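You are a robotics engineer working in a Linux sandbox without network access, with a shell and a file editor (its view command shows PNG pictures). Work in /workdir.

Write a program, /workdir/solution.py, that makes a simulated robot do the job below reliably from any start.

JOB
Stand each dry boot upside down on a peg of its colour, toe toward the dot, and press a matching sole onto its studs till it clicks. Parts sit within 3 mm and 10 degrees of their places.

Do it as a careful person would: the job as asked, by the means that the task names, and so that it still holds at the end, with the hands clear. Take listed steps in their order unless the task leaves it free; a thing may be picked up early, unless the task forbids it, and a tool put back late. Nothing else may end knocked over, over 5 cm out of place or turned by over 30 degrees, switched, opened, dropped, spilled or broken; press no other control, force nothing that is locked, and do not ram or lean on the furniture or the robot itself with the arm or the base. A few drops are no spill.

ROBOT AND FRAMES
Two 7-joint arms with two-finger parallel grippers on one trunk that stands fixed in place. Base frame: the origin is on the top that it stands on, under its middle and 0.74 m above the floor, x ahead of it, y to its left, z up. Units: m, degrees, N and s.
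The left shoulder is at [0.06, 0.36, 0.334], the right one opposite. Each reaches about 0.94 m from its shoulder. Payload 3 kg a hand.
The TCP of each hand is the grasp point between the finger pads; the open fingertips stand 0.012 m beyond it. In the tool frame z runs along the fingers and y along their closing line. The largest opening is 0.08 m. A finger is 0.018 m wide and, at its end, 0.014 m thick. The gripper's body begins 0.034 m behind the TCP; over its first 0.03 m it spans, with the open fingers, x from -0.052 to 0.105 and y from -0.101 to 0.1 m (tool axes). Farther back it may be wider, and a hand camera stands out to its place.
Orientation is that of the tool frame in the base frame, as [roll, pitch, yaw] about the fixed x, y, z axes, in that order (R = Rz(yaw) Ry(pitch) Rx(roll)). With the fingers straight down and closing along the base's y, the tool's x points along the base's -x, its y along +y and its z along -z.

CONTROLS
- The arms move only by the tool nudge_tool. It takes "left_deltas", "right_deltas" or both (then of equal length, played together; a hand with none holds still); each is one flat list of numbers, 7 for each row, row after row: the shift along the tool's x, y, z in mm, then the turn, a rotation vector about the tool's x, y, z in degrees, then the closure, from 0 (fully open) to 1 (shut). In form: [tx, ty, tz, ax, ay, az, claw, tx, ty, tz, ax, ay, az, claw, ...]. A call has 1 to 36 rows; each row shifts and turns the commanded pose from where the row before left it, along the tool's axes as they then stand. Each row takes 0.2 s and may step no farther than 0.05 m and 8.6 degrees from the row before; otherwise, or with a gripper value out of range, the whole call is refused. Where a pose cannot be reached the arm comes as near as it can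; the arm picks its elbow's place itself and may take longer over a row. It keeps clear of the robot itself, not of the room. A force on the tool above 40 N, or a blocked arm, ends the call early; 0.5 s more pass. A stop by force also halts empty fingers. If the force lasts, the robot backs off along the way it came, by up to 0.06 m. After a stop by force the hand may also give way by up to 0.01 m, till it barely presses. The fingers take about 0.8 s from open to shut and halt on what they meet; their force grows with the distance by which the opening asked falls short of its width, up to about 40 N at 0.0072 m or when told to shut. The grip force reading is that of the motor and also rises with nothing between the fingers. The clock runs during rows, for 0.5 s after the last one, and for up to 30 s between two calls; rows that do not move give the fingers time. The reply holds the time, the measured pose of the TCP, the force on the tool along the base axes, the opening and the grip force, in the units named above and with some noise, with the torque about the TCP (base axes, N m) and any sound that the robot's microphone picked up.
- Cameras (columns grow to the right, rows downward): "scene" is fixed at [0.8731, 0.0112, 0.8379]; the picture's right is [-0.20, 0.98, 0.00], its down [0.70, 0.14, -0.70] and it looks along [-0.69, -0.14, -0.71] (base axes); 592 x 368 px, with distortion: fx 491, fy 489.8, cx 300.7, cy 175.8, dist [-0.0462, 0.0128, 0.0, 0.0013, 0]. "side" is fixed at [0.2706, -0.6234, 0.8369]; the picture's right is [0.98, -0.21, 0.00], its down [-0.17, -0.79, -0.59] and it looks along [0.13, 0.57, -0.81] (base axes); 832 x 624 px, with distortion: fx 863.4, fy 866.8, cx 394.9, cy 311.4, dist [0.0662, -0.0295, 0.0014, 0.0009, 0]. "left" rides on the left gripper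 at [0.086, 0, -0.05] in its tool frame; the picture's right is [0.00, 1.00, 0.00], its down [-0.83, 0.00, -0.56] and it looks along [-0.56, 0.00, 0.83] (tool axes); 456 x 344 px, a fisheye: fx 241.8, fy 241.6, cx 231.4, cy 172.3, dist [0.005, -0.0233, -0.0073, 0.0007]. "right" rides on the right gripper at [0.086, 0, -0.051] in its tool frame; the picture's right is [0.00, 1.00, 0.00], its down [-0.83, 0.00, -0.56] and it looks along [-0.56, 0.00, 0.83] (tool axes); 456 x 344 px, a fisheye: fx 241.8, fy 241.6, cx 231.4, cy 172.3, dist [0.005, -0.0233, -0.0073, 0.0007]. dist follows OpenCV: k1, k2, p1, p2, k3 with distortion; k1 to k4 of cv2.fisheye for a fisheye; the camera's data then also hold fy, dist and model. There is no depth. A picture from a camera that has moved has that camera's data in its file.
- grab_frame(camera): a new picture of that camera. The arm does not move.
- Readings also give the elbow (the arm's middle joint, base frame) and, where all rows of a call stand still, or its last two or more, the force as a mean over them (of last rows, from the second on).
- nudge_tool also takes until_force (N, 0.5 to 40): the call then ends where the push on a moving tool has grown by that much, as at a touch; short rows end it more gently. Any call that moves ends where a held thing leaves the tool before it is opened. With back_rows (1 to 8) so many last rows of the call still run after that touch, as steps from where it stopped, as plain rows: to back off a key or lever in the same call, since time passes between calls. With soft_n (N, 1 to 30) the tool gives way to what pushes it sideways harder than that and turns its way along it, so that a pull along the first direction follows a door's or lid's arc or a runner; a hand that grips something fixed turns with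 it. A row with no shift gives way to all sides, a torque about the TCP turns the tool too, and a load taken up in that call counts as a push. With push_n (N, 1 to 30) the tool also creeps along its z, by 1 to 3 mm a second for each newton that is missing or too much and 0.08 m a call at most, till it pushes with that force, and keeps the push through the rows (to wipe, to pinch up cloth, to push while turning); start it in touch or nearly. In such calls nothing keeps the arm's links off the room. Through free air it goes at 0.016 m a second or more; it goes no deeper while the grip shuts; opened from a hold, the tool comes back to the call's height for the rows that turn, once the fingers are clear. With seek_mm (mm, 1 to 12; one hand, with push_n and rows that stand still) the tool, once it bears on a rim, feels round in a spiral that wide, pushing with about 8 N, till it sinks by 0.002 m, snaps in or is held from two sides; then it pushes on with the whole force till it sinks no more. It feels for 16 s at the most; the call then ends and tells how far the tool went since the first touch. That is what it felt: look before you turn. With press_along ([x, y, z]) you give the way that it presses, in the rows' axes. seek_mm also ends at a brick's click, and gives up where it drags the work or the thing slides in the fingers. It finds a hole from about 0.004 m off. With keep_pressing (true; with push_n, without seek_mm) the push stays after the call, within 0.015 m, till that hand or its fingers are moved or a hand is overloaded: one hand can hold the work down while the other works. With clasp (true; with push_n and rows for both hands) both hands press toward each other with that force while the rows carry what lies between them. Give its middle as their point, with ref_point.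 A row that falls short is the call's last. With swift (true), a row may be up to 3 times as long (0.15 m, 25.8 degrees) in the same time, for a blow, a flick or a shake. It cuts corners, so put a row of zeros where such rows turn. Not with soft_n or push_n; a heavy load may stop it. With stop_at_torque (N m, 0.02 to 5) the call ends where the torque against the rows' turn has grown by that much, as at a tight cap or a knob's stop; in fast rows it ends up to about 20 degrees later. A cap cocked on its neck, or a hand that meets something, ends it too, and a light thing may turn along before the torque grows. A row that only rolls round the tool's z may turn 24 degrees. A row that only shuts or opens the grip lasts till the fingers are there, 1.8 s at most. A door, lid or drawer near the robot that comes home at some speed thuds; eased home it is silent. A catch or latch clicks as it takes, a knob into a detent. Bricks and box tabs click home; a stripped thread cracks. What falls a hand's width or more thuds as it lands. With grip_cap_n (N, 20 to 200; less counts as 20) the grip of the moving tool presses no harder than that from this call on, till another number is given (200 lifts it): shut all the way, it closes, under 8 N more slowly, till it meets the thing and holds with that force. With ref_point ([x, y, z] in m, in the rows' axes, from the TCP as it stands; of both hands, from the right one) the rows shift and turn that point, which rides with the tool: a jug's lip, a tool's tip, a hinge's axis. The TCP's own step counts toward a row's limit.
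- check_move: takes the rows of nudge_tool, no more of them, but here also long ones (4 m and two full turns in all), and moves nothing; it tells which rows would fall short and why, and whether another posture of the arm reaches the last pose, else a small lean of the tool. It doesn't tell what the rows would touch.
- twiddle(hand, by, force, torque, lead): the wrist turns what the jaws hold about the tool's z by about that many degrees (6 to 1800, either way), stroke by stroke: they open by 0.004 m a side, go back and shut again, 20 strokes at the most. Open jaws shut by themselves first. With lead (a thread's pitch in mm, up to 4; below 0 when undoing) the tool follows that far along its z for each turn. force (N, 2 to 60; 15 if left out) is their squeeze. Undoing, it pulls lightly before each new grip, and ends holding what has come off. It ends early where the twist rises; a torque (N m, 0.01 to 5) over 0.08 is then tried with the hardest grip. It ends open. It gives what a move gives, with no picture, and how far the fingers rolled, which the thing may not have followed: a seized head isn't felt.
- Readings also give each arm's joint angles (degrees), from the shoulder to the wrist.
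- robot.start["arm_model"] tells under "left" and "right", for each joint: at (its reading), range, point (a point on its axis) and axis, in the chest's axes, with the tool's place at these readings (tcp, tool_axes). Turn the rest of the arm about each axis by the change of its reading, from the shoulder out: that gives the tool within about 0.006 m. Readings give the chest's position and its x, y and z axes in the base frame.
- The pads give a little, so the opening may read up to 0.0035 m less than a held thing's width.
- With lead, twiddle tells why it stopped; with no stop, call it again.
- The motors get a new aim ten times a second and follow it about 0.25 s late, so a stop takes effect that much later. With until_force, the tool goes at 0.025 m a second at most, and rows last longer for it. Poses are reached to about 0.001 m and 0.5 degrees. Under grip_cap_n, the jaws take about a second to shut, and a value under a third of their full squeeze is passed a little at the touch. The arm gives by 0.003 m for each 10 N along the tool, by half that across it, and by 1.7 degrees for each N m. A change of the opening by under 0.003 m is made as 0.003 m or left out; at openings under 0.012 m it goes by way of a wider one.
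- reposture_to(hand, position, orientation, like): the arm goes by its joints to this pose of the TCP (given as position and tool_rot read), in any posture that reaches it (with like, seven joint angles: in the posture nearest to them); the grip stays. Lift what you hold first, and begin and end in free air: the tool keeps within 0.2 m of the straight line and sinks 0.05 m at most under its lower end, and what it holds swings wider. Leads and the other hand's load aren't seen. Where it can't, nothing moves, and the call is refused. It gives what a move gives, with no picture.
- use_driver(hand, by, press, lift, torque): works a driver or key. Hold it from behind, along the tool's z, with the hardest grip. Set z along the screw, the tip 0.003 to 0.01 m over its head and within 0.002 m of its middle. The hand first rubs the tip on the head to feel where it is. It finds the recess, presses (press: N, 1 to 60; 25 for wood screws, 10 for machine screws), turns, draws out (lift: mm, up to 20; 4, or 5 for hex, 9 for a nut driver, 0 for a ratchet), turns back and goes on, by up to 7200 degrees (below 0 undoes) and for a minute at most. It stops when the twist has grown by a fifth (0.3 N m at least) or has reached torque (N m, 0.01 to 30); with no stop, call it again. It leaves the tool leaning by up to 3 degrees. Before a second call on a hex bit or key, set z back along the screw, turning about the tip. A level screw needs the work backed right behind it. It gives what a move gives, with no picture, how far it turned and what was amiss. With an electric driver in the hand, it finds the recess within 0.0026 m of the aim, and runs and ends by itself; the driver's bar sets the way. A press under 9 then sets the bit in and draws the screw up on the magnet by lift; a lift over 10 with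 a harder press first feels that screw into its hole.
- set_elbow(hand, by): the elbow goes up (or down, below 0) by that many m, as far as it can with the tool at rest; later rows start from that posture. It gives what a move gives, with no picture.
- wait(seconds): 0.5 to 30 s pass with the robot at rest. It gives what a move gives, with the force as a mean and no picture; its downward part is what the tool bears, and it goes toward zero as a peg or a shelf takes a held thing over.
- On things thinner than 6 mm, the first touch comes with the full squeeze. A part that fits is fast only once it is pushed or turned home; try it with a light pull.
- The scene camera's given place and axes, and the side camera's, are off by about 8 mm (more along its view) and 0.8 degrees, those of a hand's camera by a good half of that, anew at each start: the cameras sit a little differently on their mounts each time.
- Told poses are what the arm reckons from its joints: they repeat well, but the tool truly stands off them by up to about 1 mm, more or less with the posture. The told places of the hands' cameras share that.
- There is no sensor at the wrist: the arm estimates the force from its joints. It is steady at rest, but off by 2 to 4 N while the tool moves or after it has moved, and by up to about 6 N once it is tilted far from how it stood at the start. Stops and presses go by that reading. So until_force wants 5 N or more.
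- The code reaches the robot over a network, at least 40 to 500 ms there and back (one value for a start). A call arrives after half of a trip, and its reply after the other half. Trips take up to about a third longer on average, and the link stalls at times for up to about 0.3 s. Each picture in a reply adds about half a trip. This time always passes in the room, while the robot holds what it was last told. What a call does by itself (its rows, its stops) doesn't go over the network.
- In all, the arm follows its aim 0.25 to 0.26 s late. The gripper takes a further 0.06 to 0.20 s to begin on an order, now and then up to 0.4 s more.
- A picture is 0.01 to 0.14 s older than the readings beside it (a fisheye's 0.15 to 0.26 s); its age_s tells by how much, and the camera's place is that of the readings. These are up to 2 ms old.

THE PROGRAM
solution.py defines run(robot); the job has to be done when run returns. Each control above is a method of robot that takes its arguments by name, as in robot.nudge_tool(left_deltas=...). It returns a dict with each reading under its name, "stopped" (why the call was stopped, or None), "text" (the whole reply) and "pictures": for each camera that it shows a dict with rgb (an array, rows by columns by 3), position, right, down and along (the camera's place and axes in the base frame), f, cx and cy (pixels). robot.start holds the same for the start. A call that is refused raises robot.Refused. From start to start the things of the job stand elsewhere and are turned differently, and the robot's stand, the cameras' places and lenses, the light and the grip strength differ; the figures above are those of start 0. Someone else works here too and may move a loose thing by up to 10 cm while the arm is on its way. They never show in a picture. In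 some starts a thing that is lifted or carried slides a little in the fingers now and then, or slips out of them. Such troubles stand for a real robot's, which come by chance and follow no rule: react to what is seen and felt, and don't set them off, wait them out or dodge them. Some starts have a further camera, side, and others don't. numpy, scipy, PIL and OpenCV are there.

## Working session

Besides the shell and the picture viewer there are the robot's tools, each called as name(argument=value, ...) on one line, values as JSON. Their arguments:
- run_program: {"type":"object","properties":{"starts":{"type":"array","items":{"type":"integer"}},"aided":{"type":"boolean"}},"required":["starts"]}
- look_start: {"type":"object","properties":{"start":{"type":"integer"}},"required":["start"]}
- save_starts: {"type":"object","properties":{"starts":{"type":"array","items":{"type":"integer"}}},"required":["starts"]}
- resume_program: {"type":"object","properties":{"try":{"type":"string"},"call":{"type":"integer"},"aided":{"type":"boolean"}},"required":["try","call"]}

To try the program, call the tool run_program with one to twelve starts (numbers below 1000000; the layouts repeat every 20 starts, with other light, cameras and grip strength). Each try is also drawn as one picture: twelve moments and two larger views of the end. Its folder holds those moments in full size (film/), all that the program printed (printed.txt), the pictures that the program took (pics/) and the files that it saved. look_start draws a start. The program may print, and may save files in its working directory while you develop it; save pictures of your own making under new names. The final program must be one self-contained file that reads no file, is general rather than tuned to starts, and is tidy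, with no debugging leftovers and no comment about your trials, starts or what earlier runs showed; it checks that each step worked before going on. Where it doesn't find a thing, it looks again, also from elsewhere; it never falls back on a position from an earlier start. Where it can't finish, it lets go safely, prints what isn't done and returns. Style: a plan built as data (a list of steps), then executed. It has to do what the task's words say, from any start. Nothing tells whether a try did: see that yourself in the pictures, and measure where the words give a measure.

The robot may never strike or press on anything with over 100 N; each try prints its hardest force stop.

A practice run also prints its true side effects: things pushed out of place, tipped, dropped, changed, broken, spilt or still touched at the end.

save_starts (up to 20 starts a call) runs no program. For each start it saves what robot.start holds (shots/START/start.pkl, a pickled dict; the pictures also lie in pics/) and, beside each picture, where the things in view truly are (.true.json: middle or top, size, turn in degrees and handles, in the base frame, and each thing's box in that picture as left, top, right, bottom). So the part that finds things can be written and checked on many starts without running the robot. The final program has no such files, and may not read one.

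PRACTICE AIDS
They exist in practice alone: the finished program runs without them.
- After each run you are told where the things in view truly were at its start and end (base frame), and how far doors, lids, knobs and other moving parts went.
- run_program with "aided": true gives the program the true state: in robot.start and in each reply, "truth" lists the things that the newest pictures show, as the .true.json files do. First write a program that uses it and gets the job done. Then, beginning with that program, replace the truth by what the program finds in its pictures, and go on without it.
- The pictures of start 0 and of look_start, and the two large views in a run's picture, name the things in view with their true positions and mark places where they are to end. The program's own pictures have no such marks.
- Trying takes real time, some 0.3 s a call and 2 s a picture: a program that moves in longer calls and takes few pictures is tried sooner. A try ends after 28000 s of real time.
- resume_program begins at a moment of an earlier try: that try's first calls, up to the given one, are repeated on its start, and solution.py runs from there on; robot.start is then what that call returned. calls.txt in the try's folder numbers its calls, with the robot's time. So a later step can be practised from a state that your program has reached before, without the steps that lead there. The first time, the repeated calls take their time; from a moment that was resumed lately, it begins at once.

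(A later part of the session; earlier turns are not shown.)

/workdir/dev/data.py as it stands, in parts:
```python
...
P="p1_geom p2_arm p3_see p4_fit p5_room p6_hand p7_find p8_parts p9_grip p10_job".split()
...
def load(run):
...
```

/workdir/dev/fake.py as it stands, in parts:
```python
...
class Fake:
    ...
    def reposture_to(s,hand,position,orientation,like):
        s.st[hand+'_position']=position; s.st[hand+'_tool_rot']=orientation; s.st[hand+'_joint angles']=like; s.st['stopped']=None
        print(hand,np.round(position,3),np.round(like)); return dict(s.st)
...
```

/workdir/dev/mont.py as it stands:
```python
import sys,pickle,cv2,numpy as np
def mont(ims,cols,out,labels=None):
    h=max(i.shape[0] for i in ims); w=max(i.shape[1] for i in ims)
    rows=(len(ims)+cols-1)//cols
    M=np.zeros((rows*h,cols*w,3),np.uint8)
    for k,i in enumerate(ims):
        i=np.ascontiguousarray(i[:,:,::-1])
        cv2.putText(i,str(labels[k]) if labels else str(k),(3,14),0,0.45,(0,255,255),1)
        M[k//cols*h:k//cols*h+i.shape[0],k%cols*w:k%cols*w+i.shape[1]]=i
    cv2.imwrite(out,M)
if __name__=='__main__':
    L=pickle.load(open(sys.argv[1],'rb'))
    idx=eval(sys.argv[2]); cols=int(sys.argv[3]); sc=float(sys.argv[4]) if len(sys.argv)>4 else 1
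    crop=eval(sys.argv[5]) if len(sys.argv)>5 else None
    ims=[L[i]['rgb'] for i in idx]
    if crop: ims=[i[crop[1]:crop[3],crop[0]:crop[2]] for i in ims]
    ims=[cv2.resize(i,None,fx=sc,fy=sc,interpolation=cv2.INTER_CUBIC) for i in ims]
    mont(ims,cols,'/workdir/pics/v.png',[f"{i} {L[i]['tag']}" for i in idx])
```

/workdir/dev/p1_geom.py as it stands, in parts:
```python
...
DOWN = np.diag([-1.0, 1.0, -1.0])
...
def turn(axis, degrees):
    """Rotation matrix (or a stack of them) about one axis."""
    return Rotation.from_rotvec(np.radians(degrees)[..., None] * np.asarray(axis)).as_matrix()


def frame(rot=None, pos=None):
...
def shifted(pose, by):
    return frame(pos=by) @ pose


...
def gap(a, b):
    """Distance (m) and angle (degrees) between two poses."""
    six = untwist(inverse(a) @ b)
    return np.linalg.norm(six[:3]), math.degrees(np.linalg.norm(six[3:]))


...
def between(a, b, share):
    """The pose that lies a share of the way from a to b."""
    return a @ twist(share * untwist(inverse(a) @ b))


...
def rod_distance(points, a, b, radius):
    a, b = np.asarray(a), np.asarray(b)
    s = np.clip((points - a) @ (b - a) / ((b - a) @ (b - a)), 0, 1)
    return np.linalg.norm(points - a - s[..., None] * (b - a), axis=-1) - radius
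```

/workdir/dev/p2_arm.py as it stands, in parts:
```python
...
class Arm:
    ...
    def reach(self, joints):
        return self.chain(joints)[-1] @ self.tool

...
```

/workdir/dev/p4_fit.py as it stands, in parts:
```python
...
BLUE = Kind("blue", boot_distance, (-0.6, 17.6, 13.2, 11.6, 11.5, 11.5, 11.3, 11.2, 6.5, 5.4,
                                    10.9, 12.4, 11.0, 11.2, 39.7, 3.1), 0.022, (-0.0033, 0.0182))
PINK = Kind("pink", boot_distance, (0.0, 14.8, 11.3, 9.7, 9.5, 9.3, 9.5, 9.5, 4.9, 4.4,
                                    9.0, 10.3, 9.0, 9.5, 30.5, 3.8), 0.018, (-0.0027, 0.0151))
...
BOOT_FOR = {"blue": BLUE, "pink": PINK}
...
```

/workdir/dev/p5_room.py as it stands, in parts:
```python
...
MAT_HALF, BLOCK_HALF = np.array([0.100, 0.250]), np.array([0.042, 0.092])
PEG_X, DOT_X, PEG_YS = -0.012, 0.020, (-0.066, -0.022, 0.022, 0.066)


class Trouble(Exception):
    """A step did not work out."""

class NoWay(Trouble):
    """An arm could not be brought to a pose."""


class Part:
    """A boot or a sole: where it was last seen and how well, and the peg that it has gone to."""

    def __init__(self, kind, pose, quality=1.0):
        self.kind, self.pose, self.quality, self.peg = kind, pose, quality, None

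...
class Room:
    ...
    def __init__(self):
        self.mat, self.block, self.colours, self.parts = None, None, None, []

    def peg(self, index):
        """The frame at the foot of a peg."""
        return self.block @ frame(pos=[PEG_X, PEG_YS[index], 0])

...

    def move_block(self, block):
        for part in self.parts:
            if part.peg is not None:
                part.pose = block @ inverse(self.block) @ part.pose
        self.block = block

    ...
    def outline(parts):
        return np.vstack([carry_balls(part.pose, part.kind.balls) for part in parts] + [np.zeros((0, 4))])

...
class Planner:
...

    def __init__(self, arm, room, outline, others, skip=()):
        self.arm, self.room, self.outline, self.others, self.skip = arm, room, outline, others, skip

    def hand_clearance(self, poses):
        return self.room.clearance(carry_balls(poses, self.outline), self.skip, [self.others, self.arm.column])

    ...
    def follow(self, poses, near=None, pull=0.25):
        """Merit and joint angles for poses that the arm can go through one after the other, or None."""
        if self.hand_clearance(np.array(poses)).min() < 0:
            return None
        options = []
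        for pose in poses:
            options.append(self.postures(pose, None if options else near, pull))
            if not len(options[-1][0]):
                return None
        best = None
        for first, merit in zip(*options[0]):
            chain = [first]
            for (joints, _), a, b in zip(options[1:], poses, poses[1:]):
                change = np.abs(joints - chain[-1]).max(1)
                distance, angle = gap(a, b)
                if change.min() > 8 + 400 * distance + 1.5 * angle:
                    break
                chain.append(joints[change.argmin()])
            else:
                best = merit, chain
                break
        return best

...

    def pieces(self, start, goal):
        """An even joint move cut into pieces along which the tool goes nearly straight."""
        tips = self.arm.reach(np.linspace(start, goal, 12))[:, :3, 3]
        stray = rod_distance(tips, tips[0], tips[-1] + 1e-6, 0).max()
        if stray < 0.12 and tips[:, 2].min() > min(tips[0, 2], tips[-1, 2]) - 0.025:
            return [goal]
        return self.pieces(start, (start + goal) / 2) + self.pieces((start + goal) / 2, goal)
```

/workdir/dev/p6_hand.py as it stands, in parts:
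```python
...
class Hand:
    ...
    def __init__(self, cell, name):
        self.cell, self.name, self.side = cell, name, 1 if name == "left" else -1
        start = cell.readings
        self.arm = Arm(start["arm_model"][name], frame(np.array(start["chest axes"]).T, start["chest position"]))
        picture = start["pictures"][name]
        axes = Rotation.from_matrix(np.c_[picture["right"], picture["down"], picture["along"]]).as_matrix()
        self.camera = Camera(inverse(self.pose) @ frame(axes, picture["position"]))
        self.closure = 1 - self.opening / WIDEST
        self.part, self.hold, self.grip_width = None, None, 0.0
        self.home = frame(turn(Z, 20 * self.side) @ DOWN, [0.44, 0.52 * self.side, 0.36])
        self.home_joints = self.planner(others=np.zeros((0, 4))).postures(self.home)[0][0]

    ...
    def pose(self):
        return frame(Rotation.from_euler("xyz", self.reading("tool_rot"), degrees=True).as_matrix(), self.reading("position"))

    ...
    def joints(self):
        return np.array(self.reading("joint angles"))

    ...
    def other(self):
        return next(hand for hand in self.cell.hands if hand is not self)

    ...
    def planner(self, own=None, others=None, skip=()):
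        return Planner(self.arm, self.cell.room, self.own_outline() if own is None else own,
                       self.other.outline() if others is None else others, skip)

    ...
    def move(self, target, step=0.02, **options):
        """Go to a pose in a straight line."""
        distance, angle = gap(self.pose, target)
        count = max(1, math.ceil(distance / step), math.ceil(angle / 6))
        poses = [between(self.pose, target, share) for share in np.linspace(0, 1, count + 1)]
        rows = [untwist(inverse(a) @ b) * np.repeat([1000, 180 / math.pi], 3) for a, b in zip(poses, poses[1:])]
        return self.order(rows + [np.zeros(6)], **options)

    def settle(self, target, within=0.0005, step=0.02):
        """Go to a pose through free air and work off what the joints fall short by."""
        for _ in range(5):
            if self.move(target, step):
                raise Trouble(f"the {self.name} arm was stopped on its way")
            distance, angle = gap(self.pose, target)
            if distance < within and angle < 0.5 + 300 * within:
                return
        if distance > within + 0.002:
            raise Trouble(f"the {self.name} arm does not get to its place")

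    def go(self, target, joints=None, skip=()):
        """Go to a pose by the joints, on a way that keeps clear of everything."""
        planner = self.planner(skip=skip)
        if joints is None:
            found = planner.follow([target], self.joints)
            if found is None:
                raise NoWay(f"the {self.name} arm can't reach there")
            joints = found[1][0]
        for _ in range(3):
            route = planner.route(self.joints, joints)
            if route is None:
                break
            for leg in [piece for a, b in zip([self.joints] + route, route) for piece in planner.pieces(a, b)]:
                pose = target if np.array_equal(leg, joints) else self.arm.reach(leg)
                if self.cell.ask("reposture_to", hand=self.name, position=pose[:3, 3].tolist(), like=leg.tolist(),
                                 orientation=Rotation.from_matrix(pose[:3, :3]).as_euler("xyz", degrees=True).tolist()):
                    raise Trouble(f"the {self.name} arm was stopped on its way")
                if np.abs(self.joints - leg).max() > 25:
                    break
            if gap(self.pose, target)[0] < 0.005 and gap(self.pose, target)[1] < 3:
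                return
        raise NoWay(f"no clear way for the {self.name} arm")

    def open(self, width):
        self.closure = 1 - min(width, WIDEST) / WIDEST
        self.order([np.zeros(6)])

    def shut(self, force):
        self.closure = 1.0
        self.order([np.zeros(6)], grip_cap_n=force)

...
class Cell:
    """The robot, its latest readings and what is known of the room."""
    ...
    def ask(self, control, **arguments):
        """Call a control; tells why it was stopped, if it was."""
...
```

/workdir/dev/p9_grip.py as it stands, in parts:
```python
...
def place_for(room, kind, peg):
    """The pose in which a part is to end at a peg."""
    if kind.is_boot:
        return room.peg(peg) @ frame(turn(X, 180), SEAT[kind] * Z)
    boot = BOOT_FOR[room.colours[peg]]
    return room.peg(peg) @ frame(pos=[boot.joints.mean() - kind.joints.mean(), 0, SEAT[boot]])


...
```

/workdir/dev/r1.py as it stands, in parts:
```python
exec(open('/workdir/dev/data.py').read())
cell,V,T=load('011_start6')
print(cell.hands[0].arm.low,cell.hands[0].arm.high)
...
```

```bash
cd /workdir; cat > dev/e7.py <<'E'
def rp(cell, hand, q):
    q=np.array(q,float); pose=hand.arm.reach(q)
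    try:
        cell.readings=cell.robot.reposture_to(hand=hand.name, position=pose[:3,3].tolist(), like=q.tolist(), orientation=Rotation.from_matrix(pose[:3,:3]).as_euler('xyz',degrees=True).tolist())
        return True
    except cell.robot.Refused as e:
        return False
def creep(cell, hand, q):
    q=np.array(q,float); n=0
    while np.abs(hand.joints-q).max()>3 and n<12:
        n+=1
        a=hand.joints
        for f in (1,0.5,0.25,0.12,0.06):
            if rp(cell,hand,a+f*(q-a)):
                print('   ok f',f,a.round(),'->',hand.joints.round(),'asked',(a+f*(q-a)).round(), round(cell.readings['t'],1)); break
        else:
            print('   STUCK',a.round()); return False
    return True
def run(robot):
    np.set_printoptions(precision=3, suppress=True, linewidth=170)
    cell=Cell(robot); L,R=cell.hands
    R.go(R.home,R.home_joints)
    for a,b in (([29,16,-33,150,-152,-19,-173],[45,5,-20,147,-77,11,-59]),([-24,12,17,158,-127,-16,45],[33,2,-20,153,-22,11,-43]),([17,14,-11,154,-121,-22,40],[57,2,-38,151,-19,6,-46])):
        print('to',b); creep(cell,L,b)
        print('to',a); creep(cell,L,a)
        print('back',b); creep(cell,L,b)
    print(cell.readings['text'])
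E
cd dev; cat p1_geom.py p2_arm.py p3_see.py p4_fit.py p5_room.py p6_hand.py e7.py > ../solution.py
```

```text
(no output)
```

run_program(starts=[6], aided=true)

```text
start 6: the program ran to its end; ended at 93 s after 65 calls; force stops 0; side effects: none; picture: runs/012_start6/film.png
truly, at the start (base frame, m): dry blue boot middle [0.322, -0.154, 0.02], turned 17.0 degrees; dry blue boot middle [0.416, 0.188, 0.02], turned -120.0 degrees; dry pink boot middle [0.418, -0.086, 0.018], turned 66.0 degrees; dry pink boot middle [0.328, 0.253, 0.018], turned 106.0 degrees; large black sole middle [0.33, 0.344, 0.006], turned 127.0 degrees; large black sole middle [0.204, -0.063, 0.006], turned -122.0 degrees; small brown sole middle [0.389, 0.404, 0.006], turned -31.0 degrees; small brown sole middle [0.413, 0.028, 0.015], turned 130.0 degrees; small work board middle [0.375, 0.05, 0.005], turned 90.0 degrees; peg block middle [0.327, 0.05, 0.04], turned 90.0 degrees
truly, at the end (base frame, m): dry blue boot middle [0.322, -0.154, 0.02], turned 17.0 degrees; dry blue boot middle [0.321, 0.197, 0.02], turned -70.0 degrees; dry pink boot middle [0.418, -0.086, 0.018], turned 66.0 degrees; dry pink boot middle [0.328, 0.253, 0.018], turned -78.0 degrees; large black sole middle [0.33, 0.344, 0.006], turned 127.0 degrees; large black sole middle [0.204, -0.063, 0.006], turned -122.0 degrees; small brown sole middle [0.389, 0.404, 0.006], turned -31.0 degrees; small brown sole middle [0.413, 0.028, 0.015], turned 130.0 degrees; small work board middle [0.375, 0.05, 0.005], turned 90.0 degrees; peg block middle [0.327, 0.05, 0.04], turned 90.0 degrees; clay doughnut middle [0.21, -0.53, 0.009], turned -90.0 degrees; charm tin middle [0.2,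 -0.62, 0.01], turned 80.0 degrees
.   2. -35. 151. -19.   6. -46.] -> [  18.   14.  -12.  154. -120.  -22.   39.] asked [  17.   14.  -11.  154. -121.  -22.   40.] 76.2
back [57, 2, -38, 151, -19, 6, -46]
   ok f 1 [  18.   14.  -12.  154. -120.  -22.   39.] -> [ 53.   2. -34. 151. -19.   6. -46.] asked [ 57.   2. -38. 151. -19.   6. -46.] 79.6
   ok f 1 [ 53.   2. -34. 151. -19.   6. -46.] -> [ 53.   2. -34. 151. -19.   6. -46.] asked [ 57.   2. -38. 151. -19.   6. -46.] 80.8
   ok f 1 [ 53.   2. -34. 151. -19.   6. -46.] -> [ 53.   2. -34. 151. -19.   6. -46.] asked [ 57.   2. -38. 151. -19.   6. -46.] 82.0
   ok f 1 [ 53.   2. -34. 151. -19.   6. -46.] -> [ 53.   2. -34. 151. -19.   6. -46.] asked [ 57.   2. -38. 151. -19.   6. -46.] 83.1
   ok f 1 [ 53.   2. -34. 151. -19.   6. -46.] -> [ 53.   2. -34. 151. -19.   6. -46.] asked [ 57.   2. -38. 151. -19.   6. -46.] 84.3
   ok f 1 [ 53.   2. -34. 151. -19.   6. -46.] -> [ 53.   2. -34. 151. -19.   6. -46.] asked [ 57.   2. -38. 151. -19.   6. -46.] 85.5
   ok f 1 [ 53.   2. -34. 151. -19.   6. -46.] -> [ 53.   2. -34. 151. -19.   6. -46.] asked [ 57.   2. -38. 151. -19.   6. -46.] 86.7
   ok f 1 [ 53.   2. -34. 151. -19.   6. -46.] -> [ 53.   2. -34. 151. -19.   6. -46.] asked [ 57.   2. -38. 151. -19.   6. -46.] 87.8
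   ok f 1 [ 53.   2. -34. 151. -19.   6. -46.] -> [ 53.   2. -34. 151. -19.   6. -46.] asked [ 57.   2. -38. 151. -19.   6. -46.] 88.9
   ok f 1 [ 53.   2. -34. 151. -19.   6. -46.] -> [ 53.   2. -34. 151. -19.   6. -46.] asked [ 57.   2. -38. 151. -19.   6. -46.] 90.1
   ok f 1 [ 53.   2. -34. 151. -19.   6. -46.] -> [ 53.   2. -34. 151. -19.   6. -46.] asked [ 57.   2. -38. 151. -19.   6. -46.] 91.3
   ok f 1 [ 53.   2. -34. 151. -19.   6. -46.] -> [ 53.   2. -34. 151. -19.   6. -46.] asked [ 57.   2. -38. 151. -19.   6. -46.] 92.5
t: 92.5
left_position: [0.5224, 0.1816, 0.1821]
left_tool_rot: [158.9, 6.2, 94.8]
left_contact_force: [-1.8, -0.5, -2.7]
left_moment: [-0.21, -0.35, 0.06]
left_opening: 0.0801
left_grasp_force: 0.0
left_joint angles: [52.9, 1.9, -34.0, 151.0, -19.4, 5.9, -46.0]
left_elbow: [0.1439, 0.3249, 0.6481]
right_position: [0.4409, -0.5198, 0.3597]
right_tool_rot: [179.9, -0.2, 160.2]
right_contact_force: [-0.5, -1.5, 0.8]
right_moment: [0.18, -0.09, 0.1]
right_opening: 0.0801
right_grasp_force: 0.0
right_joint angles: [-23.8, -24.7, 0.9, 139.9, 0.5, 65.0, -3.4]
right_elbow: [0.008, -0.336, 0.6559]
chest position: [-0.0001, 0.0001, 0.3341]
chest axes: [[1.0, 0.0, 0.0], [0.0, 1.0, 0.0], [0.0, 0.0, 1.0]]
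```

```bash
cd /workdir; awk '!s[substr($0,1,100)]++' runs/012_start6/printed.txt | cut -c1-200 | head -40
```

```text
to [45, 5, -20, 147, -77, 11, -59]
   ok f 1 [ -3. -18.   1. 143.   0.  55.  -2.] -> [ 42.   5. -16. 147. -78.  11. -58.] asked [ 45.   5. -20. 147. -77.  11. -59.] 6.0
   ok f 1 [ 42.   5. -16. 147. -78.  11. -58.] -> [ 41.   5. -16. 147. -77.  11. -59.] asked [ 45.   5. -20. 147. -77.  11. -59.] 7.0
   ok f 1 [ 41.   5. -16. 147. -77.  11. -59.] -> [ 41.   5. -16. 147. -77.  11. -59.] asked [ 45.   5. -20. 147. -77.  11. -59.] 8.1
to [29, 16, -33, 150, -152, -19, -173]
   ok f 1 [ 41.   5. -16. 147. -77.  11. -59.] -> [  29.   16.  -33.  150. -152.  -19. -173.] asked [  29.   16.  -33.  150. -152.  -19. -173.] 21.7
back [45, 5, -20, 147, -77, 11, -59]
   ok f 1 [  29.   16.  -33.  150. -152.  -19. -173.] -> [ 41.   5. -16. 147. -77.  12. -59.] asked [ 45.   5. -20. 147. -77.  11. -59.] 25.4
   ok f 1 [ 41.   5. -16. 147. -77.  12. -59.] -> [ 41.   5. -16. 147. -77.  12. -59.] asked [ 45.   5. -20. 147. -77.  11. -59.] 26.5
to [33, 2, -20, 153, -22, 11, -43]
   ok f 1 [ 41.   5. -16. 147. -77.  12. -59.] -> [ 31.   2. -18. 153. -22.  11. -43.] asked [ 33.   2. -20. 153. -22.  11. -43.] 39.7
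to [-24, 12, 17, 158, -127, -16, 45]
   ok f 1 [ 31.   2. -18. 153. -22.  11. -43.] -> [ -22.   12.   15.  158. -126.  -16.   44.] asked [ -24.   12.   17.  158. -127.  -16.   45.] 43.2
back [33, 2, -20, 153, -22, 11, -43]
   ok f 1 [ -22.   12.   15.  158. -126.  -16.   44.] -> [ 29.   2. -16. 153. -24.  11. -41.] asked [ 33.   2. -20. 153. -22.  11. -43.] 46.7
   ok f 1 [ 29.   2. -16. 153. -24.  11. -41.] -> [ 29.   2. -16. 153. -24.  11. -41.] asked [ 33.   2. -20. 153. -22.  11. -43.] 47.8
to [57, 2, -38, 151, -19, 6, -46]
   ok f 1 [ 29.   2. -16. 153. -24.  11. -41.] -> [ 54.   2. -35. 151. -19.   6. -46.] asked [ 57.   2. -38. 151. -19.   6. -46.] 60.2
   ok f 1 [ 54.   2. -35. 151. -19.   6. -46.] -> [ 54.   2. -35. 151. -19.   6. -46.] asked [ 57.   2. -38. 151. -19.   6. -46.] 61.3
to [17, 14, -11, 154, -121, -22, 40]
   ok f 1 [ 54.   2. -35. 151. -19.   6. -46.] -> [  18.   14.  -12.  154. -120.  -22.   39.] asked [  17.   14.  -11.  154. -121.  -22.   40.] 76.2
back [57, 2, -38, 151, -19, 6, -46]
   ok f 1 [  18.   14.  -12.  154. -120.  -22.   39.] -> [ 53.   2. -34. 151. -19.   6. -46.] asked [ 57.   2. -38. 151. -19.   6. -46.] 79.6
   ok f 1 [ 53.   2. -34. 151. -19.   6. -46.] -> [ 53.   2. -34. 151. -19.   6. -46.] asked [ 57.   2. -38. 151. -19.   6. -46.] 80.8
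t: 92.5
left_position: [0.5224, 0.1816, 0.1821]
left_tool_rot: [158.9, 6.2, 94.8]
left_contact_force: [-1.8, -0.5, -2.7]
left_moment: [-0.21, -0.35, 0.06]
left_opening: 0.0801
left_grasp_force: 0.0
left_joint angles: [52.9, 1.9, -34.0, 151.0, -19.4, 5.9, -46.0]
left_elbow: [0.1439, 0.3249, 0.6481]
right_position: [0.4409, -0.5198, 0.3597]
right_tool_rot: [179.9, -0.2, 160.2]
right_contact_force: [-0.5, -1.5, 0.8]
right_moment: [0.18, -0.09, 0.1]
right_opening: 0.0801
right_grasp_force: 0.0
right_joint angles: [-23.8, -24.7, 0.9, 139.9, 0.5, 65.0, -3.4]
```

```bash
cd /workdir; cat > dev/e7.py <<'E'
def rp(cell, hand, q, like=True):
    q=np.array(q,float); pose=hand.arm.reach(q)
    try:
        cell.readings=cell.robot.reposture_to(hand=hand.name, position=pose[:3,3].tolist(), orientation=Rotation.from_matrix(pose[:3,:3]).as_euler('xyz',degrees=True).tolist(), **(dict(like=q.tolist()) if like else {}))
        return True
    except cell.robot.Refused as e:
        return False
def creep(cell, hand, q):
    q=np.array(q,float); n=0
    while np.abs(hand.joints-q).max()>7 and n<12:
        n+=1
        a=hand.joints
        for f in (1,0.85,0.7,0.5,0.35,0.25,0.12,0.06):
            if rp(cell,hand,a+f*(q-a)):
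                print('   ok f',f,a.round(),'->',hand.joints.round(), round(cell.readings['t'],1)); break
        else:
            print('   STUCK',a.round()); return False
    return True
def run(robot):
    np.set_printoptions(precision=3, suppress=True, linewidth=170)
    cell=Cell(robot); L,R=cell.hands
    R.go(R.home,R.home_joints)
    creep(cell,L,[45,5,-20,147,-77,11,-59]); creep(cell,L,[29,16,-33,150,-152,-19,-173])
    L.open(0.04)
    top=frame(turn(Z,37)@DOWN,[0.3295,0.344,0.073]); L.settle(top); L.settle(shifted(top,-0.06*Z)); L.shut(200); print(L.opening); L.move(top,0.012)
    A=[29,16,-33,150,-152,-19,-173]
    for a,b in ((A,[45,5,-20,147,-77,11,-59]),(A,[27,11,2,151,-1,18,-105]),(A,[3,-5,-16,145,-76,23,-88]),([-24,12,17,158,-127,-16,45],[33,2,-20,153,-22,11,-43]),([17,14,-11,154,-121,-22,40],[57,2,-38,151,-19,6,-46])):
        print('to',a); creep(cell,L,a)
        print('back',b); creep(cell,L,b)
    print(L.opening)
E
cd dev; cat p1_geom.py p2_arm.py p3_see.py p4_fit.py p5_room.py p6_hand.py e7.py > ../solution.py
```

```text
(no output)
```

run_program(starts=[6], aided=true)

```text
start 6: the program ran to its end; ended at 112 s after 90 calls; force stops 0; side effects: sole is still touched; picture: runs/013_start6/film.png
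truly, at the start (base frame, m): dry blue boot middle [0.322, -0.154, 0.02], turned 17.0 degrees; dry blue boot middle [0.416, 0.188, 0.02], turned -120.0 degrees; dry pink boot middle [0.418, -0.086, 0.018], turned 66.0 degrees; dry pink boot middle [0.328, 0.253, 0.018], turned 106.0 degrees; large black sole middle [0.33, 0.344, 0.006], turned 127.0 degrees; large black sole middle [0.204, -0.063, 0.006], turned -122.0 degrees; small brown sole middle [0.389, 0.404, 0.006], turned -31.0 degrees; small brown sole middle [0.413, 0.028, 0.015], turned 130.0 degrees; small work board middle [0.375, 0.05, 0.005], turned 90.0 degrees; peg block middle [0.327, 0.05, 0.04], turned 90.0 degrees
truly, at the end (base frame, m): dry blue boot middle [0.322, -0.154, 0.02], turned 17.0 degrees; dry blue boot middle [0.416, 0.188, 0.02], turned -120.0 degrees; dry pink boot middle [0.418, -0.086, 0.018], turned 66.0 degrees; dry pink boot middle [0.328, 0.253, 0.018], turned 106.0 degrees; large black sole middle [0.525, 0.181, 0.176], turned 7.0 degrees; large black sole middle [0.204, -0.063, 0.006], turned -122.0 degrees; small brown sole middle [0.389, 0.404, 0.006], turned -31.0 degrees; small brown sole middle [0.413, 0.028, 0.015], turned 130.0 degrees; small work board middle [0.375, 0.05, 0.005], turned 90.0 degrees; peg block middle [0.327, 0.05, 0.04], turned 90.0 degrees; clay doughnut middle [0.21, -0.53, 0.009], turned -90.0 degrees; charm tin middle [0.2, -0.62, 0.01], turned 80.0 degrees
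.  150. -116.   -9. -154.] -> [  30.   16.  -34.  150. -151.  -19. -174.] 60.3
back [3, -5, -16, 145, -76, 23, -88]
   ok f 0.5 [  30.   16.  -34.  150. -151.  -19. -174.] -> [  13.    5.  -22.  148. -112.    2. -133.] 65.1
   ok f 1 [  13.    5.  -22.  148. -112.    2. -133.] -> [ 10.  -5. -23. 145. -76.  24. -89.] 68.4
   ok f 1 [ 10.  -5. -23. 145. -76.  24. -89.] -> [ 10.  -5. -23. 145. -76.  24. -89.] 69.7
   ok f 1 [ 10.  -5. -23. 145. -76.  24. -89.] -> [ 10.  -5. -23. 145. -76.  24. -89.] 71.0
   ok f 1 [ 10.  -5. -23. 145. -76.  24. -89.] -> [ 10.  -5. -23. 145. -76.  24. -89.] 72.2
   ok f 1 [ 10.  -5. -23. 145. -76.  24. -89.] -> [ 10.  -5. -23. 145. -76.  24. -89.] 73.6
   ok f 1 [ 10.  -5. -23. 145. -76.  24. -89.] -> [ 10.  -5. -23. 145. -76.  24. -89.] 74.9
   ok f 1 [ 10.  -5. -23. 145. -76.  24. -89.] -> [ 10.  -5. -23. 145. -76.  24. -89.] 76.1
   ok f 1 [ 10.  -5. -23. 145. -76.  24. -89.] -> [ 10.  -5. -23. 145. -76.  24. -89.] 77.5
   ok f 1 [ 10.  -5. -23. 145. -76.  24. -89.] -> [ 10.  -5. -23. 145. -76.  24. -89.] 78.7
   ok f 1 [ 10.  -5. -23. 145. -76.  24. -89.] -> [ 10.  -5. -23. 145. -76.  24. -89.] 80.0
   ok f 1 [ 10.  -5. -23. 145. -76.  24. -89.] -> [ 10.  -5. -23. 145. -76.  24. -89.] 81.4
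to [-24, 12, 17, 158, -127, -16, 45]
   ok f 0.5 [ 10.  -5. -23. 145. -76.  24. -89.] -> [  -6.    3.   -4.  152. -101.    4.  -23.] 85.1
   ok f 0.5 [  -6.    3.   -4.  152. -101.    4.  -23.] -> [ -12.    8.    4.  154. -115.   -6.   13.] 88.0
   ok f 1 [ -12.    8.    4.  154. -115.   -6.   13.] -> [ -24.   12.   17.  158. -126.  -16.   44.] 89.9
back [33, 2, -20, 153, -22, 11, -43]
   ok f 0.5 [ -24.   12.   17.  158. -126.  -16.   44.] -> [  4.   7.  -1. 156. -73.  -2.  -1.] 93.5
   ok f 1 [  4.   7.  -1. 156. -73.  -2.  -1.] -> [ 26.   2. -13. 153. -22.  11. -44.] 96.0
to [17, 14, -11, 154, -121, -22, 40]
   ok f 0.5 [ 26.   2. -13. 153. -22.  11. -44.] -> [ 23.   8. -14. 153. -74.  -6.   1.] 99.8
   ok f 0.85 [ 23.   8. -14. 153. -74.  -6.   1.] -> [  19.   13.  -12.  154. -114.  -20.   34.] 102.2
   ok f 1 [  19.   13.  -12.  154. -114.  -20.   34.] -> [  20.   14.  -15.  155. -119.  -22.   38.] 103.5
back [57, 2, -38, 151, -19, 6, -46]
   ok f 0.35 [  20.   14.  -15.  155. -119.  -22.   38.] -> [ 30.  10. -20. 153. -86. -12.  11.] 107.1
   ok f 0.5 [ 30.  10. -20. 153. -86. -12.  11.] -> [ 42.   6. -28. 152. -55.  -3. -16.] 110.0
   ok f 1 [ 42.   6. -28. 152. -55.  -3. -16.] -> [ 57.   2. -38. 151. -20.   6. -46.] 111.9
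0.0237
```

```bash
cd /workdir; awk '!s[substr($0,1,100)]++' runs/013_start6/printed.txt | cut -c1-200 | head -24
cat > dev/r2.py <<'E'
exec(open('/workdir/dev/data.py').read())
cell,V,T=load('011_start6'); arm=cell.hands[0].arm
import re
L=[l for l in open('runs/013_start6/printed.txt')]
held=False; goal=None
for l in L:
    if l.startswith('0.02'): held=True
    if l.startswith(('to','back')): goal=np.array(eval(l[l.index('['):]),float)
    if held and 'ok f' in l and goal is not None:
        f=float(l.split()[2]); a=np.array([float(x) for x in re.findall(r'\[([^\]]*)\]',l)[0].split()])
        if np.abs(a-goal).max()<10: continue
        F=(1,0.85,0.7,0.5,0.35,0.25,0.12,0.06); i=F.index(f)
        for g,tag in ((f,'ok '),)+(((F[i-1],'REF'),) if i else ()):
            J=np.linspace(a,a+g*(goal-a),21); P=arm.reach(J)
            up=P[:,2,:3]; tip=np.degrees(np.arccos(np.clip(up@up[0],-1,1)))
            dev=max(gap(p,between(P[0],P[-1],s))[1] for p,s in zip(P,np.linspace(0,1,21)))
            print(tag,g,'tipping max/end',tip.max().round(),tip[-1].round(),'rot',round(gap(P[0],P[-1])[1]),'dev',round(dev),'dq',np.abs(J[-1]-J[0]).max().round(),'j6',J[0,5].round(),J[-1,5].round())
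E
python3 dev/r2.py
```

```text
   ok f 1 [ -3. -18.   1. 143.   0.  55.  -2.] -> [ 44.   5. -19. 147. -77.  11. -59.] 5.3
   ok f 1 [ 44.   5. -19. 147. -77.  11. -59.] -> [  29.   16.  -32.  150. -153.  -19. -172.] 9.1
0.0237
to [29, 16, -33, 150, -152, -19, -173]
back [45, 5, -20, 147, -77, 11, -59]
   ok f 0.85 [  28.   16.  -32.  149. -153.  -20. -172.] -> [ 41.   6. -20. 147. -89.   6. -76.] 31.6
   ok f 1 [ 41.   6. -20. 147. -89.   6. -76.] -> [ 43.   5. -18. 147. -77.  11. -59.] 33.1
   ok f 0.35 [ 43.   5. -18. 147. -77.  11. -59.] -> [  35.    9.  -20.  148. -104.    1.  -98.] 37.3
   ok f 1 [  35.    9.  -20.  148. -104.    1.  -98.] -> [  28.   16.  -32.  150. -153.  -19. -172.] 40.9
back [27, 11, 2, 151, -1, 18, -105]
   ok f 0.35 [  28.   16.  -32.  150. -153.  -19. -172.] -> [  28.   14.  -20.  150.  -99.   -6. -149.] 44.9
   ok f 0.5 [  28.   14.  -20.  150.  -99.   -6. -149.] -> [  30.   13.  -12.  151.  -48.    5. -129.] 49.0
   ok f 1 [  30.   13.  -12.  151.  -48.    5. -129.] -> [  25.   11.    4.  151.   -2.   18. -104.] 51.2
   ok f 0.5 [  25.   11.    4.  151.   -2.   18. -104.] -> [  27.   14.  -14.  150.  -78.   -0. -138.] 55.3
   ok f 0.5 [  27.   14.  -14.  150.  -78.   -0. -138.] -> [  26.   15.  -22.  150. -116.   -9. -154.] 58.4
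   ok f 1 [  26.   15.  -22.  150. -116.   -9. -154.] -> [  30.   16.  -34.  150. -151.  -19. -174.] 60.3
back [3, -5, -16, 145, -76, 23, -88]
   ok f 0.5 [  30.   16.  -34.  150. -151.  -19. -174.] -> [  13.    5.  -22.  148. -112.    2. -133.] 65.1
   ok f 1 [  13.    5.  -22.  148. -112.    2. -133.] -> [ 10.  -5. -23. 145. -76.  24. -89.] 68.4
   ok f 1 [ 10.  -5. -23. 145. -76.  24. -89.] -> [ 10.  -5. -23. 145. -76.  24. -89.] 69.7
   ok f 1 [ 10.  -5. -23. 145. -76.  24. -89.] -> [ 10.  -5. -23. 145. -76.  24. -89.] 71.0
   ok f 1 [ 10.  -5. -23. 145. -76.  24. -89.] -> [ 10.  -5. -23. 145. -76.  24. -89.] 72.2
   ok f 1 [ 10.  -5. -23. 145. -76.  24. -89.] -> [ 10.  -5. -23. 145. -76.  24. -89.] 73.6
   ok f 1 [ 10.  -5. -23. 145. -76.  24. -89.] -> [ 10.  -5. -23. 145. -76.  24. -89.] 74.9
ok  0.85 tipping max/end 27.0 27.0 rot 140 dev 8 dq 96.0 j6 -20.0 6.0
REF 1 tipping max/end 28.0 28.0 rot 165 dev 11 dq 113.0 j6 -20.0 11.0
ok  1.0 tipping max/end 10.0 10.0 rot 26 dev 0 dq 17.0 j6 6.0 11.0
ok  0.35 tipping max/end 23.0 23.0 rot 59 dev 1 dq 40.0 j6 11.0 0.0
REF 0.5 tipping max/end 29.0 29.0 rot 84 dev 2 dq 57.0 j6 11.0 -4.0
ok  1.0 tipping max/end 24.0 24.0 rot 108 dev 5 dq 75.0 j6 1.0 -19.0
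ok  0.35 tipping max/end 15.0 15.0 rot 67 dev 2 dq 53.0 j6 -19.0 -6.0
REF 0.5 tipping max/end 17.0 17.0 rot 95 dev 4 dq 76.0 j6 -19.0 -0.0
ok  0.5 tipping max/end 11.0 11.0 rot 62 dev 1 dq 49.0 j6 -6.0 6.0
REF 0.7 tipping max/end 14.0 14.0 rot 87 dev 3 dq 69.0 j6 -6.0 11.0
ok  1.0 tipping max/end 14.0 14.0 rot 62 dev 2 dq 47.0 j6 5.0 18.0
ok  0.5 tipping max/end 17.0 17.0 rot 95 dev 4 dq 75.0 j6 18.0 -0.0
REF 0.7 tipping max/end 17.0 14.0 rot 133 dev 7 dq 105.0 j6 18.0 -8.0
ok  0.5 tipping max/end 9.0 9.0 rot 48 dev 1 dq 37.0 j6 -0.0 -10.0
REF 0.7 tipping max/end 12.0 12.0 rot 66 dev 2 dq 52.0 j6 -0.0 -13.0
ok  1.0 tipping max/end 12.0 12.0 rot 48 dev 1 dq 36.0 j6 -9.0 -19.0
ok  0.5 tipping max/end 28.0 28.0 rot 91 dev 2 dq 43.0 j6 -19.0 2.0
REF 0.7 tipping max/end 35.0 35.0 rot 127 dev 4 dq 60.0 j6 -19.0 10.0
ok  1.0 tipping max/end 34.0 34.0 rot 90 dev 1 dq 45.0 j6 2.0 23.0
ok  0.5 tipping max/end 33.0 33.0 rot 40 dev 4 dq 67.0 j6 24.0 4.0
REF 0.7 tipping max/end 45.0 45.0 rot 58 dev 9 dq 94.0 j6 24.0 -4.0
ok  0.5 tipping max/end 20.0 20.0 rot 25 dev 1 dq 34.0 j6 4.0 -6.0
REF 0.7 tipping max/end 28.0 28.0 rot 36 dev 2 dq 48.0 j6 4.0 -10.0
ok  1.0 tipping max/end 22.0 22.0 rot 28 dev 1 dq 32.0 j6 -6.0 -16.0
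ok  0.5 tipping max/end 20.0 20.0 rot 20 dev 2 dq 52.0 j6 -16.0 -2.0
REF 0.7 tipping max/end 23.0 23.0 rot 23 dev 4 dq 73.0 j6 -16.0 3.0
ok  1.0 tipping max/end 5.0 4.0 rot 4 dev 3 dq 51.0 j6 -2.0 11.0
ok  0.5 tipping max/end 8.0 8.0 rot 10 dev 3 dq 50.0 j6 11.0 -6.0
REF 0.7 tipping max/end 11.0 11.0 rot 15 dev 6 dq 69.0 j6 11.0 -12.0
ok  0.85 tipping max/end 17.0 17.0 rot 19 dev 2 dq 40.0 j6 -6.0 -20.0
REF 1 tipping max/end 21.0 21.0 rot 23 dev 3 dq 47.0 j6 -6.0 -22.0
ok  0.35 tipping max/end 18.0 18.0 rot 18 dev 1 dq 35.0 j6 -22.0 -12.0
REF 0.5 tipping max/end 23.0 23.0 rot 23 dev 3 dq 50.0 j6 -22.0 -8.0
ok  0.5 tipping max/end 9.0 9.0 rot 10 dev 1 dq 34.0 j6 -12.0 -3.0
REF 0.7 tipping max/end 10.0 10.0 rot 11 dev 3 dq 47.0 j6 -12.0 1.0
ok  1.0 tipping max/end 2.0 2.0 rot 3 dev 1 dq 36.0 j6 -3.0 6.0
```

```bash
cd /workdir; ls shots | head -30 | tr '\n' ' '; python3 - <<'E'
import json,glob,collections
c=collections.Counter(); keys=set()
for f in glob.glob('shots/*/pics/*scene.true.json'):
    d=json.load(open(f))
    L=d if isinstance(d,list) else d.get('things',d)
    for t in L: c[t['name']]+=1; keys|=set(t)
print(c,keys); print(type(d), d if not isinstance(d,list) else d[:2])
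E
python3 - <<'E'
exec(open('/workdir/dev/data.py').read())
D=pickle.load(open('runs/011_start6/log.pkl','rb'))
for i in (44,68,93,118):
    for t in D['log'][i-1]['truth']:
        if t['centre'][2]>0.05: print(i,{k:v for k,v in t.items() if k!='box'})
E
```

```text
0 1 10 11 12 13 14 15 16 17 18 19 2 3 4 5 6 7 8 9 Counter({'dry blue boot': 40, 'dry pink boot': 40, 'large black sole': 40, 'small brown sole': 40, 'small work board': 12, 'peg block': 10, 'clay doughnut': 3}) {'centre', 'size', 'tilt', 'foot_top_z', 'box', 'yaw', 'name'}
<class 'dict'> {'time_s': 0.0, 'things': [{'name': 'dry blue boot', 'centre': [0.322, -0.254, 0.02], 'size': [0.022, 0.043, 0.044], 'yaw': 17.0, 'tilt': 93, 'foot_top_z': [0.007, 0.033], 'box': [270, 157, 291, 174]}, {'name': 'dry blue boot', 'centre': [0.416, 0.088, 0.02], 'size': [0.022, 0.043, 0.044], 'yaw': -120.0, 'tilt': 90, 'foot_top_z': [0.009, 0.031], 'box': [248, 274, 273, 305]}, {'name': 'dry pink boot', 'centre': [0.418, -0.186, 0.018], 'size': [0.018, 0.036, 0.036], 'yaw': 66.0, 'tilt': 93, 'foot_top_z': [0.008, 0.029], 'box': [228, 182, 250, 195]}, {'name': 'dry pink boot', 'centre': [0.328, 0.153, 0.018], 'size': [0.018, 0.036, 0.036], 'yaw': 107.0, 'tilt': 90, 'foot_top_z': [0.009, 0.027], 'box': [308, 301, 337, 324]}, {'name': 'large black sole', 'centre': [0.416, -0.067, 0.015], 'size': [0.024, 0.044, 0.011], 'yaw': 148.0, 'tilt': 0, 'foot_top_z': [0.009, 0.02], 'box': [238, 218, 256, 237]}, {'name': 'large black sole', 'centre': [0.266, -0.184, 0.012], 'size': [0.024, 0.044, 0.011], 'yaw': 47.0, 'tilt': 21, 'foot_top_z': [-0.002, 0.025], 'box': [302, 178, 322, 192]}, {'name': 'small brown sole', 'centre': [0.216, -0.063, 0.006], 'size': [0.02, 0.037, 0.011], 'yaw': 69.0, 'tilt': 0, 'foot_top_z': [0.0, 0.011], 'box': [342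, 215, 361, 225]}, {'name': 'small brown sole', 'centre': [0.199, -0.316, 0.006], 'size': [0.02, 0.037, 0.011], 'yaw': -83.0, 'tilt': 0, 'foot_top_z': [0.0, 0.011], 'box': [320, 148, 336, 155]}, {'name': 'small work board', 'centre': [0.375, -0.05, 0.005], 'size': [0.5, 0.2, 0.009], 'yaw': 90.0, 'tilt': 0, 'foot_top_z': [0.0, 0.009], 'box': [210, 157, 365, 364]}, {'name': 'clay doughnut', 'centre': [0.21, -0.63, 0.009], 'size': [0.04, 0.039, 0.018], 'yaw': -90.0, 'tilt': 0, 'foot_top_z': [0.0, 0.018], 'box': [290, 90, 305, 100]}, {'name': 'peg block', 'centre': [0.327, -0.05, 0.04], 'size': [0.184, 0.084, 0.061], 'yaw': 90.0, 'tilt': 0, 'foot_top_z': [0.009, 0.07], 'box': [267, 181, 331, 266]}]}
44 {'name': 'dry pink boot', 'centre': [0.321, 0.072, 0.068], 'size': [0.018, 0.036, 0.036], 'yaw': 89.0, 'tilt': 2, 'foot_top_z': [0.049, 0.086]}
68 {'name': 'dry blue boot', 'centre': [0.323, 0.028, 0.072], 'size': [0.022, 0.043, 0.044], 'yaw': 89.0, 'tilt': 1, 'foot_top_z': [0.049, 0.095]}
68 {'name': 'dry pink boot', 'centre': [0.322, 0.116, 0.068], 'size': [0.018, 0.036, 0.036], 'yaw': 89.0, 'tilt': 3, 'foot_top_z': [0.049, 0.086]}
68 {'name': 'dry pink boot', 'centre': [0.321, 0.072, 0.068], 'size': [0.018, 0.036, 0.036], 'yaw': 89.0, 'tilt': 2, 'foot_top_z': [0.049, 0.086]}
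93 {'name': 'dry blue boot', 'centre': [0.323, -0.016, 0.072], 'size': [0.022, 0.043, 0.044], 'yaw': 89.0, 'tilt': 3, 'foot_top_z': [0.049, 0.095]}
93 {'name': 'dry blue boot', 'centre': [0.323, 0.028, 0.072], 'size': [0.022, 0.043, 0.044], 'yaw': 89.0, 'tilt': 2, 'foot_top_z': [0.049, 0.095]}
93 {'name': 'dry pink boot', 'centre': [0.322, 0.116, 0.068], 'size': [0.018, 0.036, 0.036], 'yaw': 89.0, 'tilt': 3, 'foot_top_z': [0.049, 0.086]}
93 {'name': 'dry pink boot', 'centre': [0.322, 0.072, 0.068], 'size': [0.018, 0.036, 0.036], 'yaw': 90.0, 'tilt': 4, 'foot_top_z': [0.049, 0.086]}
93 {'name': 'small brown sole', 'centre': [0.323, 0.072, 0.086], 'size': [0.02, 0.037, 0.011], 'yaw': 89.0, 'tilt': 4, 'foot_top_z': [0.08, 0.093]}
118 {'name': 'dry blue boot', 'centre': [0.323, -0.016, 0.072], 'size': [0.022, 0.043, 0.044], 'yaw': 89.0, 'tilt': 3, 'foot_top_z': [0.049, 0.095]}
118 {'name': 'dry blue boot', 'centre': [0.323, 0.028, 0.072], 'size': [0.022, 0.043, 0.044], 'yaw': 88.0, 'tilt': 4, 'foot_top_z': [0.048, 0.096]}
118 {'name': 'dry pink boot', 'centre': [0.321, 0.116, 0.068], 'size': [0.018, 0.036, 0.036], 'yaw': 90.0, 'tilt': 4, 'foot_top_z': [0.049, 0.086]}
118 {'name': 'dry pink boot', 'centre': [0.321, 0.072, 0.068], 'size': [0.018, 0.036, 0.036], 'yaw': 90.0, 'tilt': 4, 'foot_top_z': [0.049, 0.086]}
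118 {'name': 'large black sole', 'centre': [0.325, 0.028, 0.095], 'size': [0.024, 0.044, 0.011], 'yaw': 89.0, 'tilt': 4, 'foot_top_z': [0.088, 0.102]}
118 {'name': 'small brown sole', 'centre': [0.323, 0.116, 0.086], 'size': [0.02, 0.037, 0.011], 'yaw': 90.0, 'tilt': 4, 'foot_top_z': [0.08, 0.093]}
118 {'name': 'small brown sole', 'centre': [0.323, 0.072, 0.086], 'size': [0.02, 0.037, 0.011], 'yaw': 89.0, 'tilt': 4, 'foot_top_z': [0.08, 0.093]}
```

```bash
cd /workdir/dev; mkdir -p bak; cp p*.py bak/
python3 - <<'E'
import re
def sub(f,a,b,cnt=1):
    s=open(f).read(); assert a in s,(f,a); open(f,'w').write(s.replace(a,b,cnt))

# ---- p5
sub('p5_room.py','''class NoWay(Trouble):
    """An arm could not be brought to a pose."""
''','''class NoWay(Trouble):
    """An arm could not be brought to a pose."""


class Moved(Trouble):
    """The block, or a part on it, is not where it was."""
''')
sub('p5_room.py','''        self.mat, self.block, self.colours, self.parts = None, None, None, []
''','''        self.mat, self.block, self.colours, self.parts = None, None, None, []
''')
sub('p5_room.py','''    def move_block(self, block):''','''    def place_for(self, kind, peg):
        """The pose in which a part is to end at a peg."""
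        if kind.is_boot:
            return self.peg(peg) @ frame(turn(X, 180), SEAT[kind] * Z)
        boot = BOOT_FOR[self.colours[peg]]
        return self.peg(peg) @ frame(pos=[boot.joints.mean() - kind.joints.mean(), 0, SEAT[boot]])

    def move_block(self, block):''')
sub('p5_room.py','''(-0.066, -0.022, 0.022, 0.066)
''','''(-0.066, -0.022, 0.022, 0.066)
SEAT = {BLUE: 0.0563, PINK: 0.0473}
STUD = 0.005
''')
sub('p5_room.py','''    def __init__(self, arm, room, outline, others, skip=()):
        self.arm, self.room, self.outline, self.others, self.skip = arm, room, outline, others, skip
''','''    def __init__(self, arm, room, outline, others, skip, shunned):
        self.arm, self.room, self.outline, self.others = arm, room, outline, others
        self.skip, self.shunned = skip, shunned
''')
sub('p5_room.py','''        if self.hand_clearance(np.array(poses)).min() < 0:
            return None
''','''        if self.hand_clearance(np.array(poses)).min() < 0:
            return None
        if any(np.all(np.less(gap(pose, bad), (0.01, 20))) for pose in poses for bad in self.shunned):
            return None
''')
s=open('p5_room.py').read()
s=s[:s.index('    def pieces(')]+'''    def pieces(self, start, goal):
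        """An even joint move cut into pieces along which the tool goes nearly straight, and has room to go straight."""
        poses = self.arm.reach(np.linspace(start, goal, 12))
        tips = poses[:, :3, 3]
        stray = rod_distance(tips, tips[0], tips[-1] + 1e-6, 0).max()
        room = self.hand_clearance(np.array([between(poses[0], poses[-1], share) for share in np.linspace(0, 1, 12)]))
        level = tips[:, 2].min() > min(tips[0, 2], tips[-1, 2]) - 0.025
        if stray < 0.004 or stray < 0.12 and level and room.min() >= min(0.02, room[0], room[-1]) - 0.003:
            return [goal]
        return self.pieces(start, (start + goal) / 2) + self.pieces((start + goal) / 2, goal)


'''
open('p5_room.py','w').write(s)

# ---- p6
sub('p6_hand.py','''        self.part, self.hold, self.grip_width = None, None, 0.0
''','''        self.part, self.hold, self.grip_width = None, None, 0.0
        self.shunned = collections.deque(maxlen=6)
''')
sub('p6_hand.py','''self.other.outline() if others is None else others, skip)''','''self.other.outline() if others is None else others, skip, self.shunned)''')
sub('p6_hand.py','''            if self.move(target, step):
                raise Trouble(f"the {self.name} arm was stopped on its way")
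''','''            if self.move(target, step, until_force=12):
                raise Trouble(f"the {self.name} hand met something on its way")
''')
s=open('p6_hand.py').read()
a=s.index('    def go(self'); b=s.index('    def open(self')
s=s[:a]+'''    def swing(self, joints, pose, halvings=4):
        """One even move of the joints; one that the robot refuses is made in two halves."""
        angles = Rotation.from_matrix(pose[:3, :3]).as_euler("xyz", degrees=True)
        try:
            if self.cell.ask("reposture_to", hand=self.name, position=pose[:3, 3].tolist(),
                             orientation=angles.tolist(), like=joints.tolist()):
                raise Trouble(f"the {self.name} arm was stopped on its way")
        except NoWay:
            if not halvings:
                raise
            half = (self.joints + joints) / 2
            self.swing(half, self.arm.reach(half), halvings - 1)
            self.swing(joints, pose, halvings - 1)

    def go(self, target, joints):
        """Go to a pose and posture by the joints, on a way that keeps clear of everything."""
        planner = self.planner()
        self.shunned.append(target)
        for _ in range(3):
            route = planner.route(self.joints, joints)
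            if route is None:
                break
            for leg in [piece for a, b in zip([self.joints] + route, route) for piece in planner.pieces(a, b)]:
                self.swing(leg, target if np.array_equal(leg, joints) else self.arm.reach(leg))
                if np.abs(self.joints - leg).max() > 25:
                    break
            if np.all(np.less(gap(self.pose, target), (0.005, 3))):
                self.shunned.pop()
                return
        raise NoWay(f"no clear way for the {self.name} arm")

'''+s[b:]
open('p6_hand.py','w').write(s)
E
grep -n "place_for\|SEAT\|STUD" p*.py | cut -c1-140
```

```text
p10_job.py:239:    views = views_at_peg(hand, place_for(room, kind, peg))
p10_job.py:242:    place = place_for(room, kind, peg)
p10_job.py:268:    place = place_for(room, part.kind, part.peg)
p10_job.py:312:    views = views_at_peg(hand, shifted(place_for(room, kind, boot.peg), -0.025 * Z))
p10_job.py:319:    hand.settle(shifted(seat, (STUD + 0.008) * Z), 0.001)
p10_job.py:320:    hand.settle(shifted(seat, (STUD + 0.002) * Z), 0.00025)
p5_room.py:6:SEAT = {BLUE: 0.0563, PINK: 0.0473}
p5_room.py:7:STUD = 0.005
p5_room.py:50:    def place_for(self, kind, peg):
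p5_room.py:53:            return self.peg(peg) @ frame(turn(X, 180), SEAT[kind] * Z)
p5_room.py:55:        return self.peg(peg) @ frame(pos=[boot.joints.mean() - kind.joints.mean(), 0, SEAT[boot]])
p9_grip.py:5:STUD = 0.005
p9_grip.py:6:SEAT = {BLUE: 0.0563, PINK: 0.0520}
p9_grip.py:22:                    (X, foot, 1.96 * kind.width, 25), (Z, (kind.height - STUD) / 2 * Z, kind.height + STUD, 50)]
p9_grip.py:85:def place_for(room, kind, peg):
p9_grip.py:88:        return room.peg(peg) @ frame(turn(X, 180), SEAT[kind] * Z)
p9_grip.py:90:    return room.peg(peg) @ frame(pos=[boot.joints.mean() - kind.joints.mean(), 0, SEAT[boot]])
p9_grip.py:97:        tool = place_for(room, kind, peg) @ grip.pose
```

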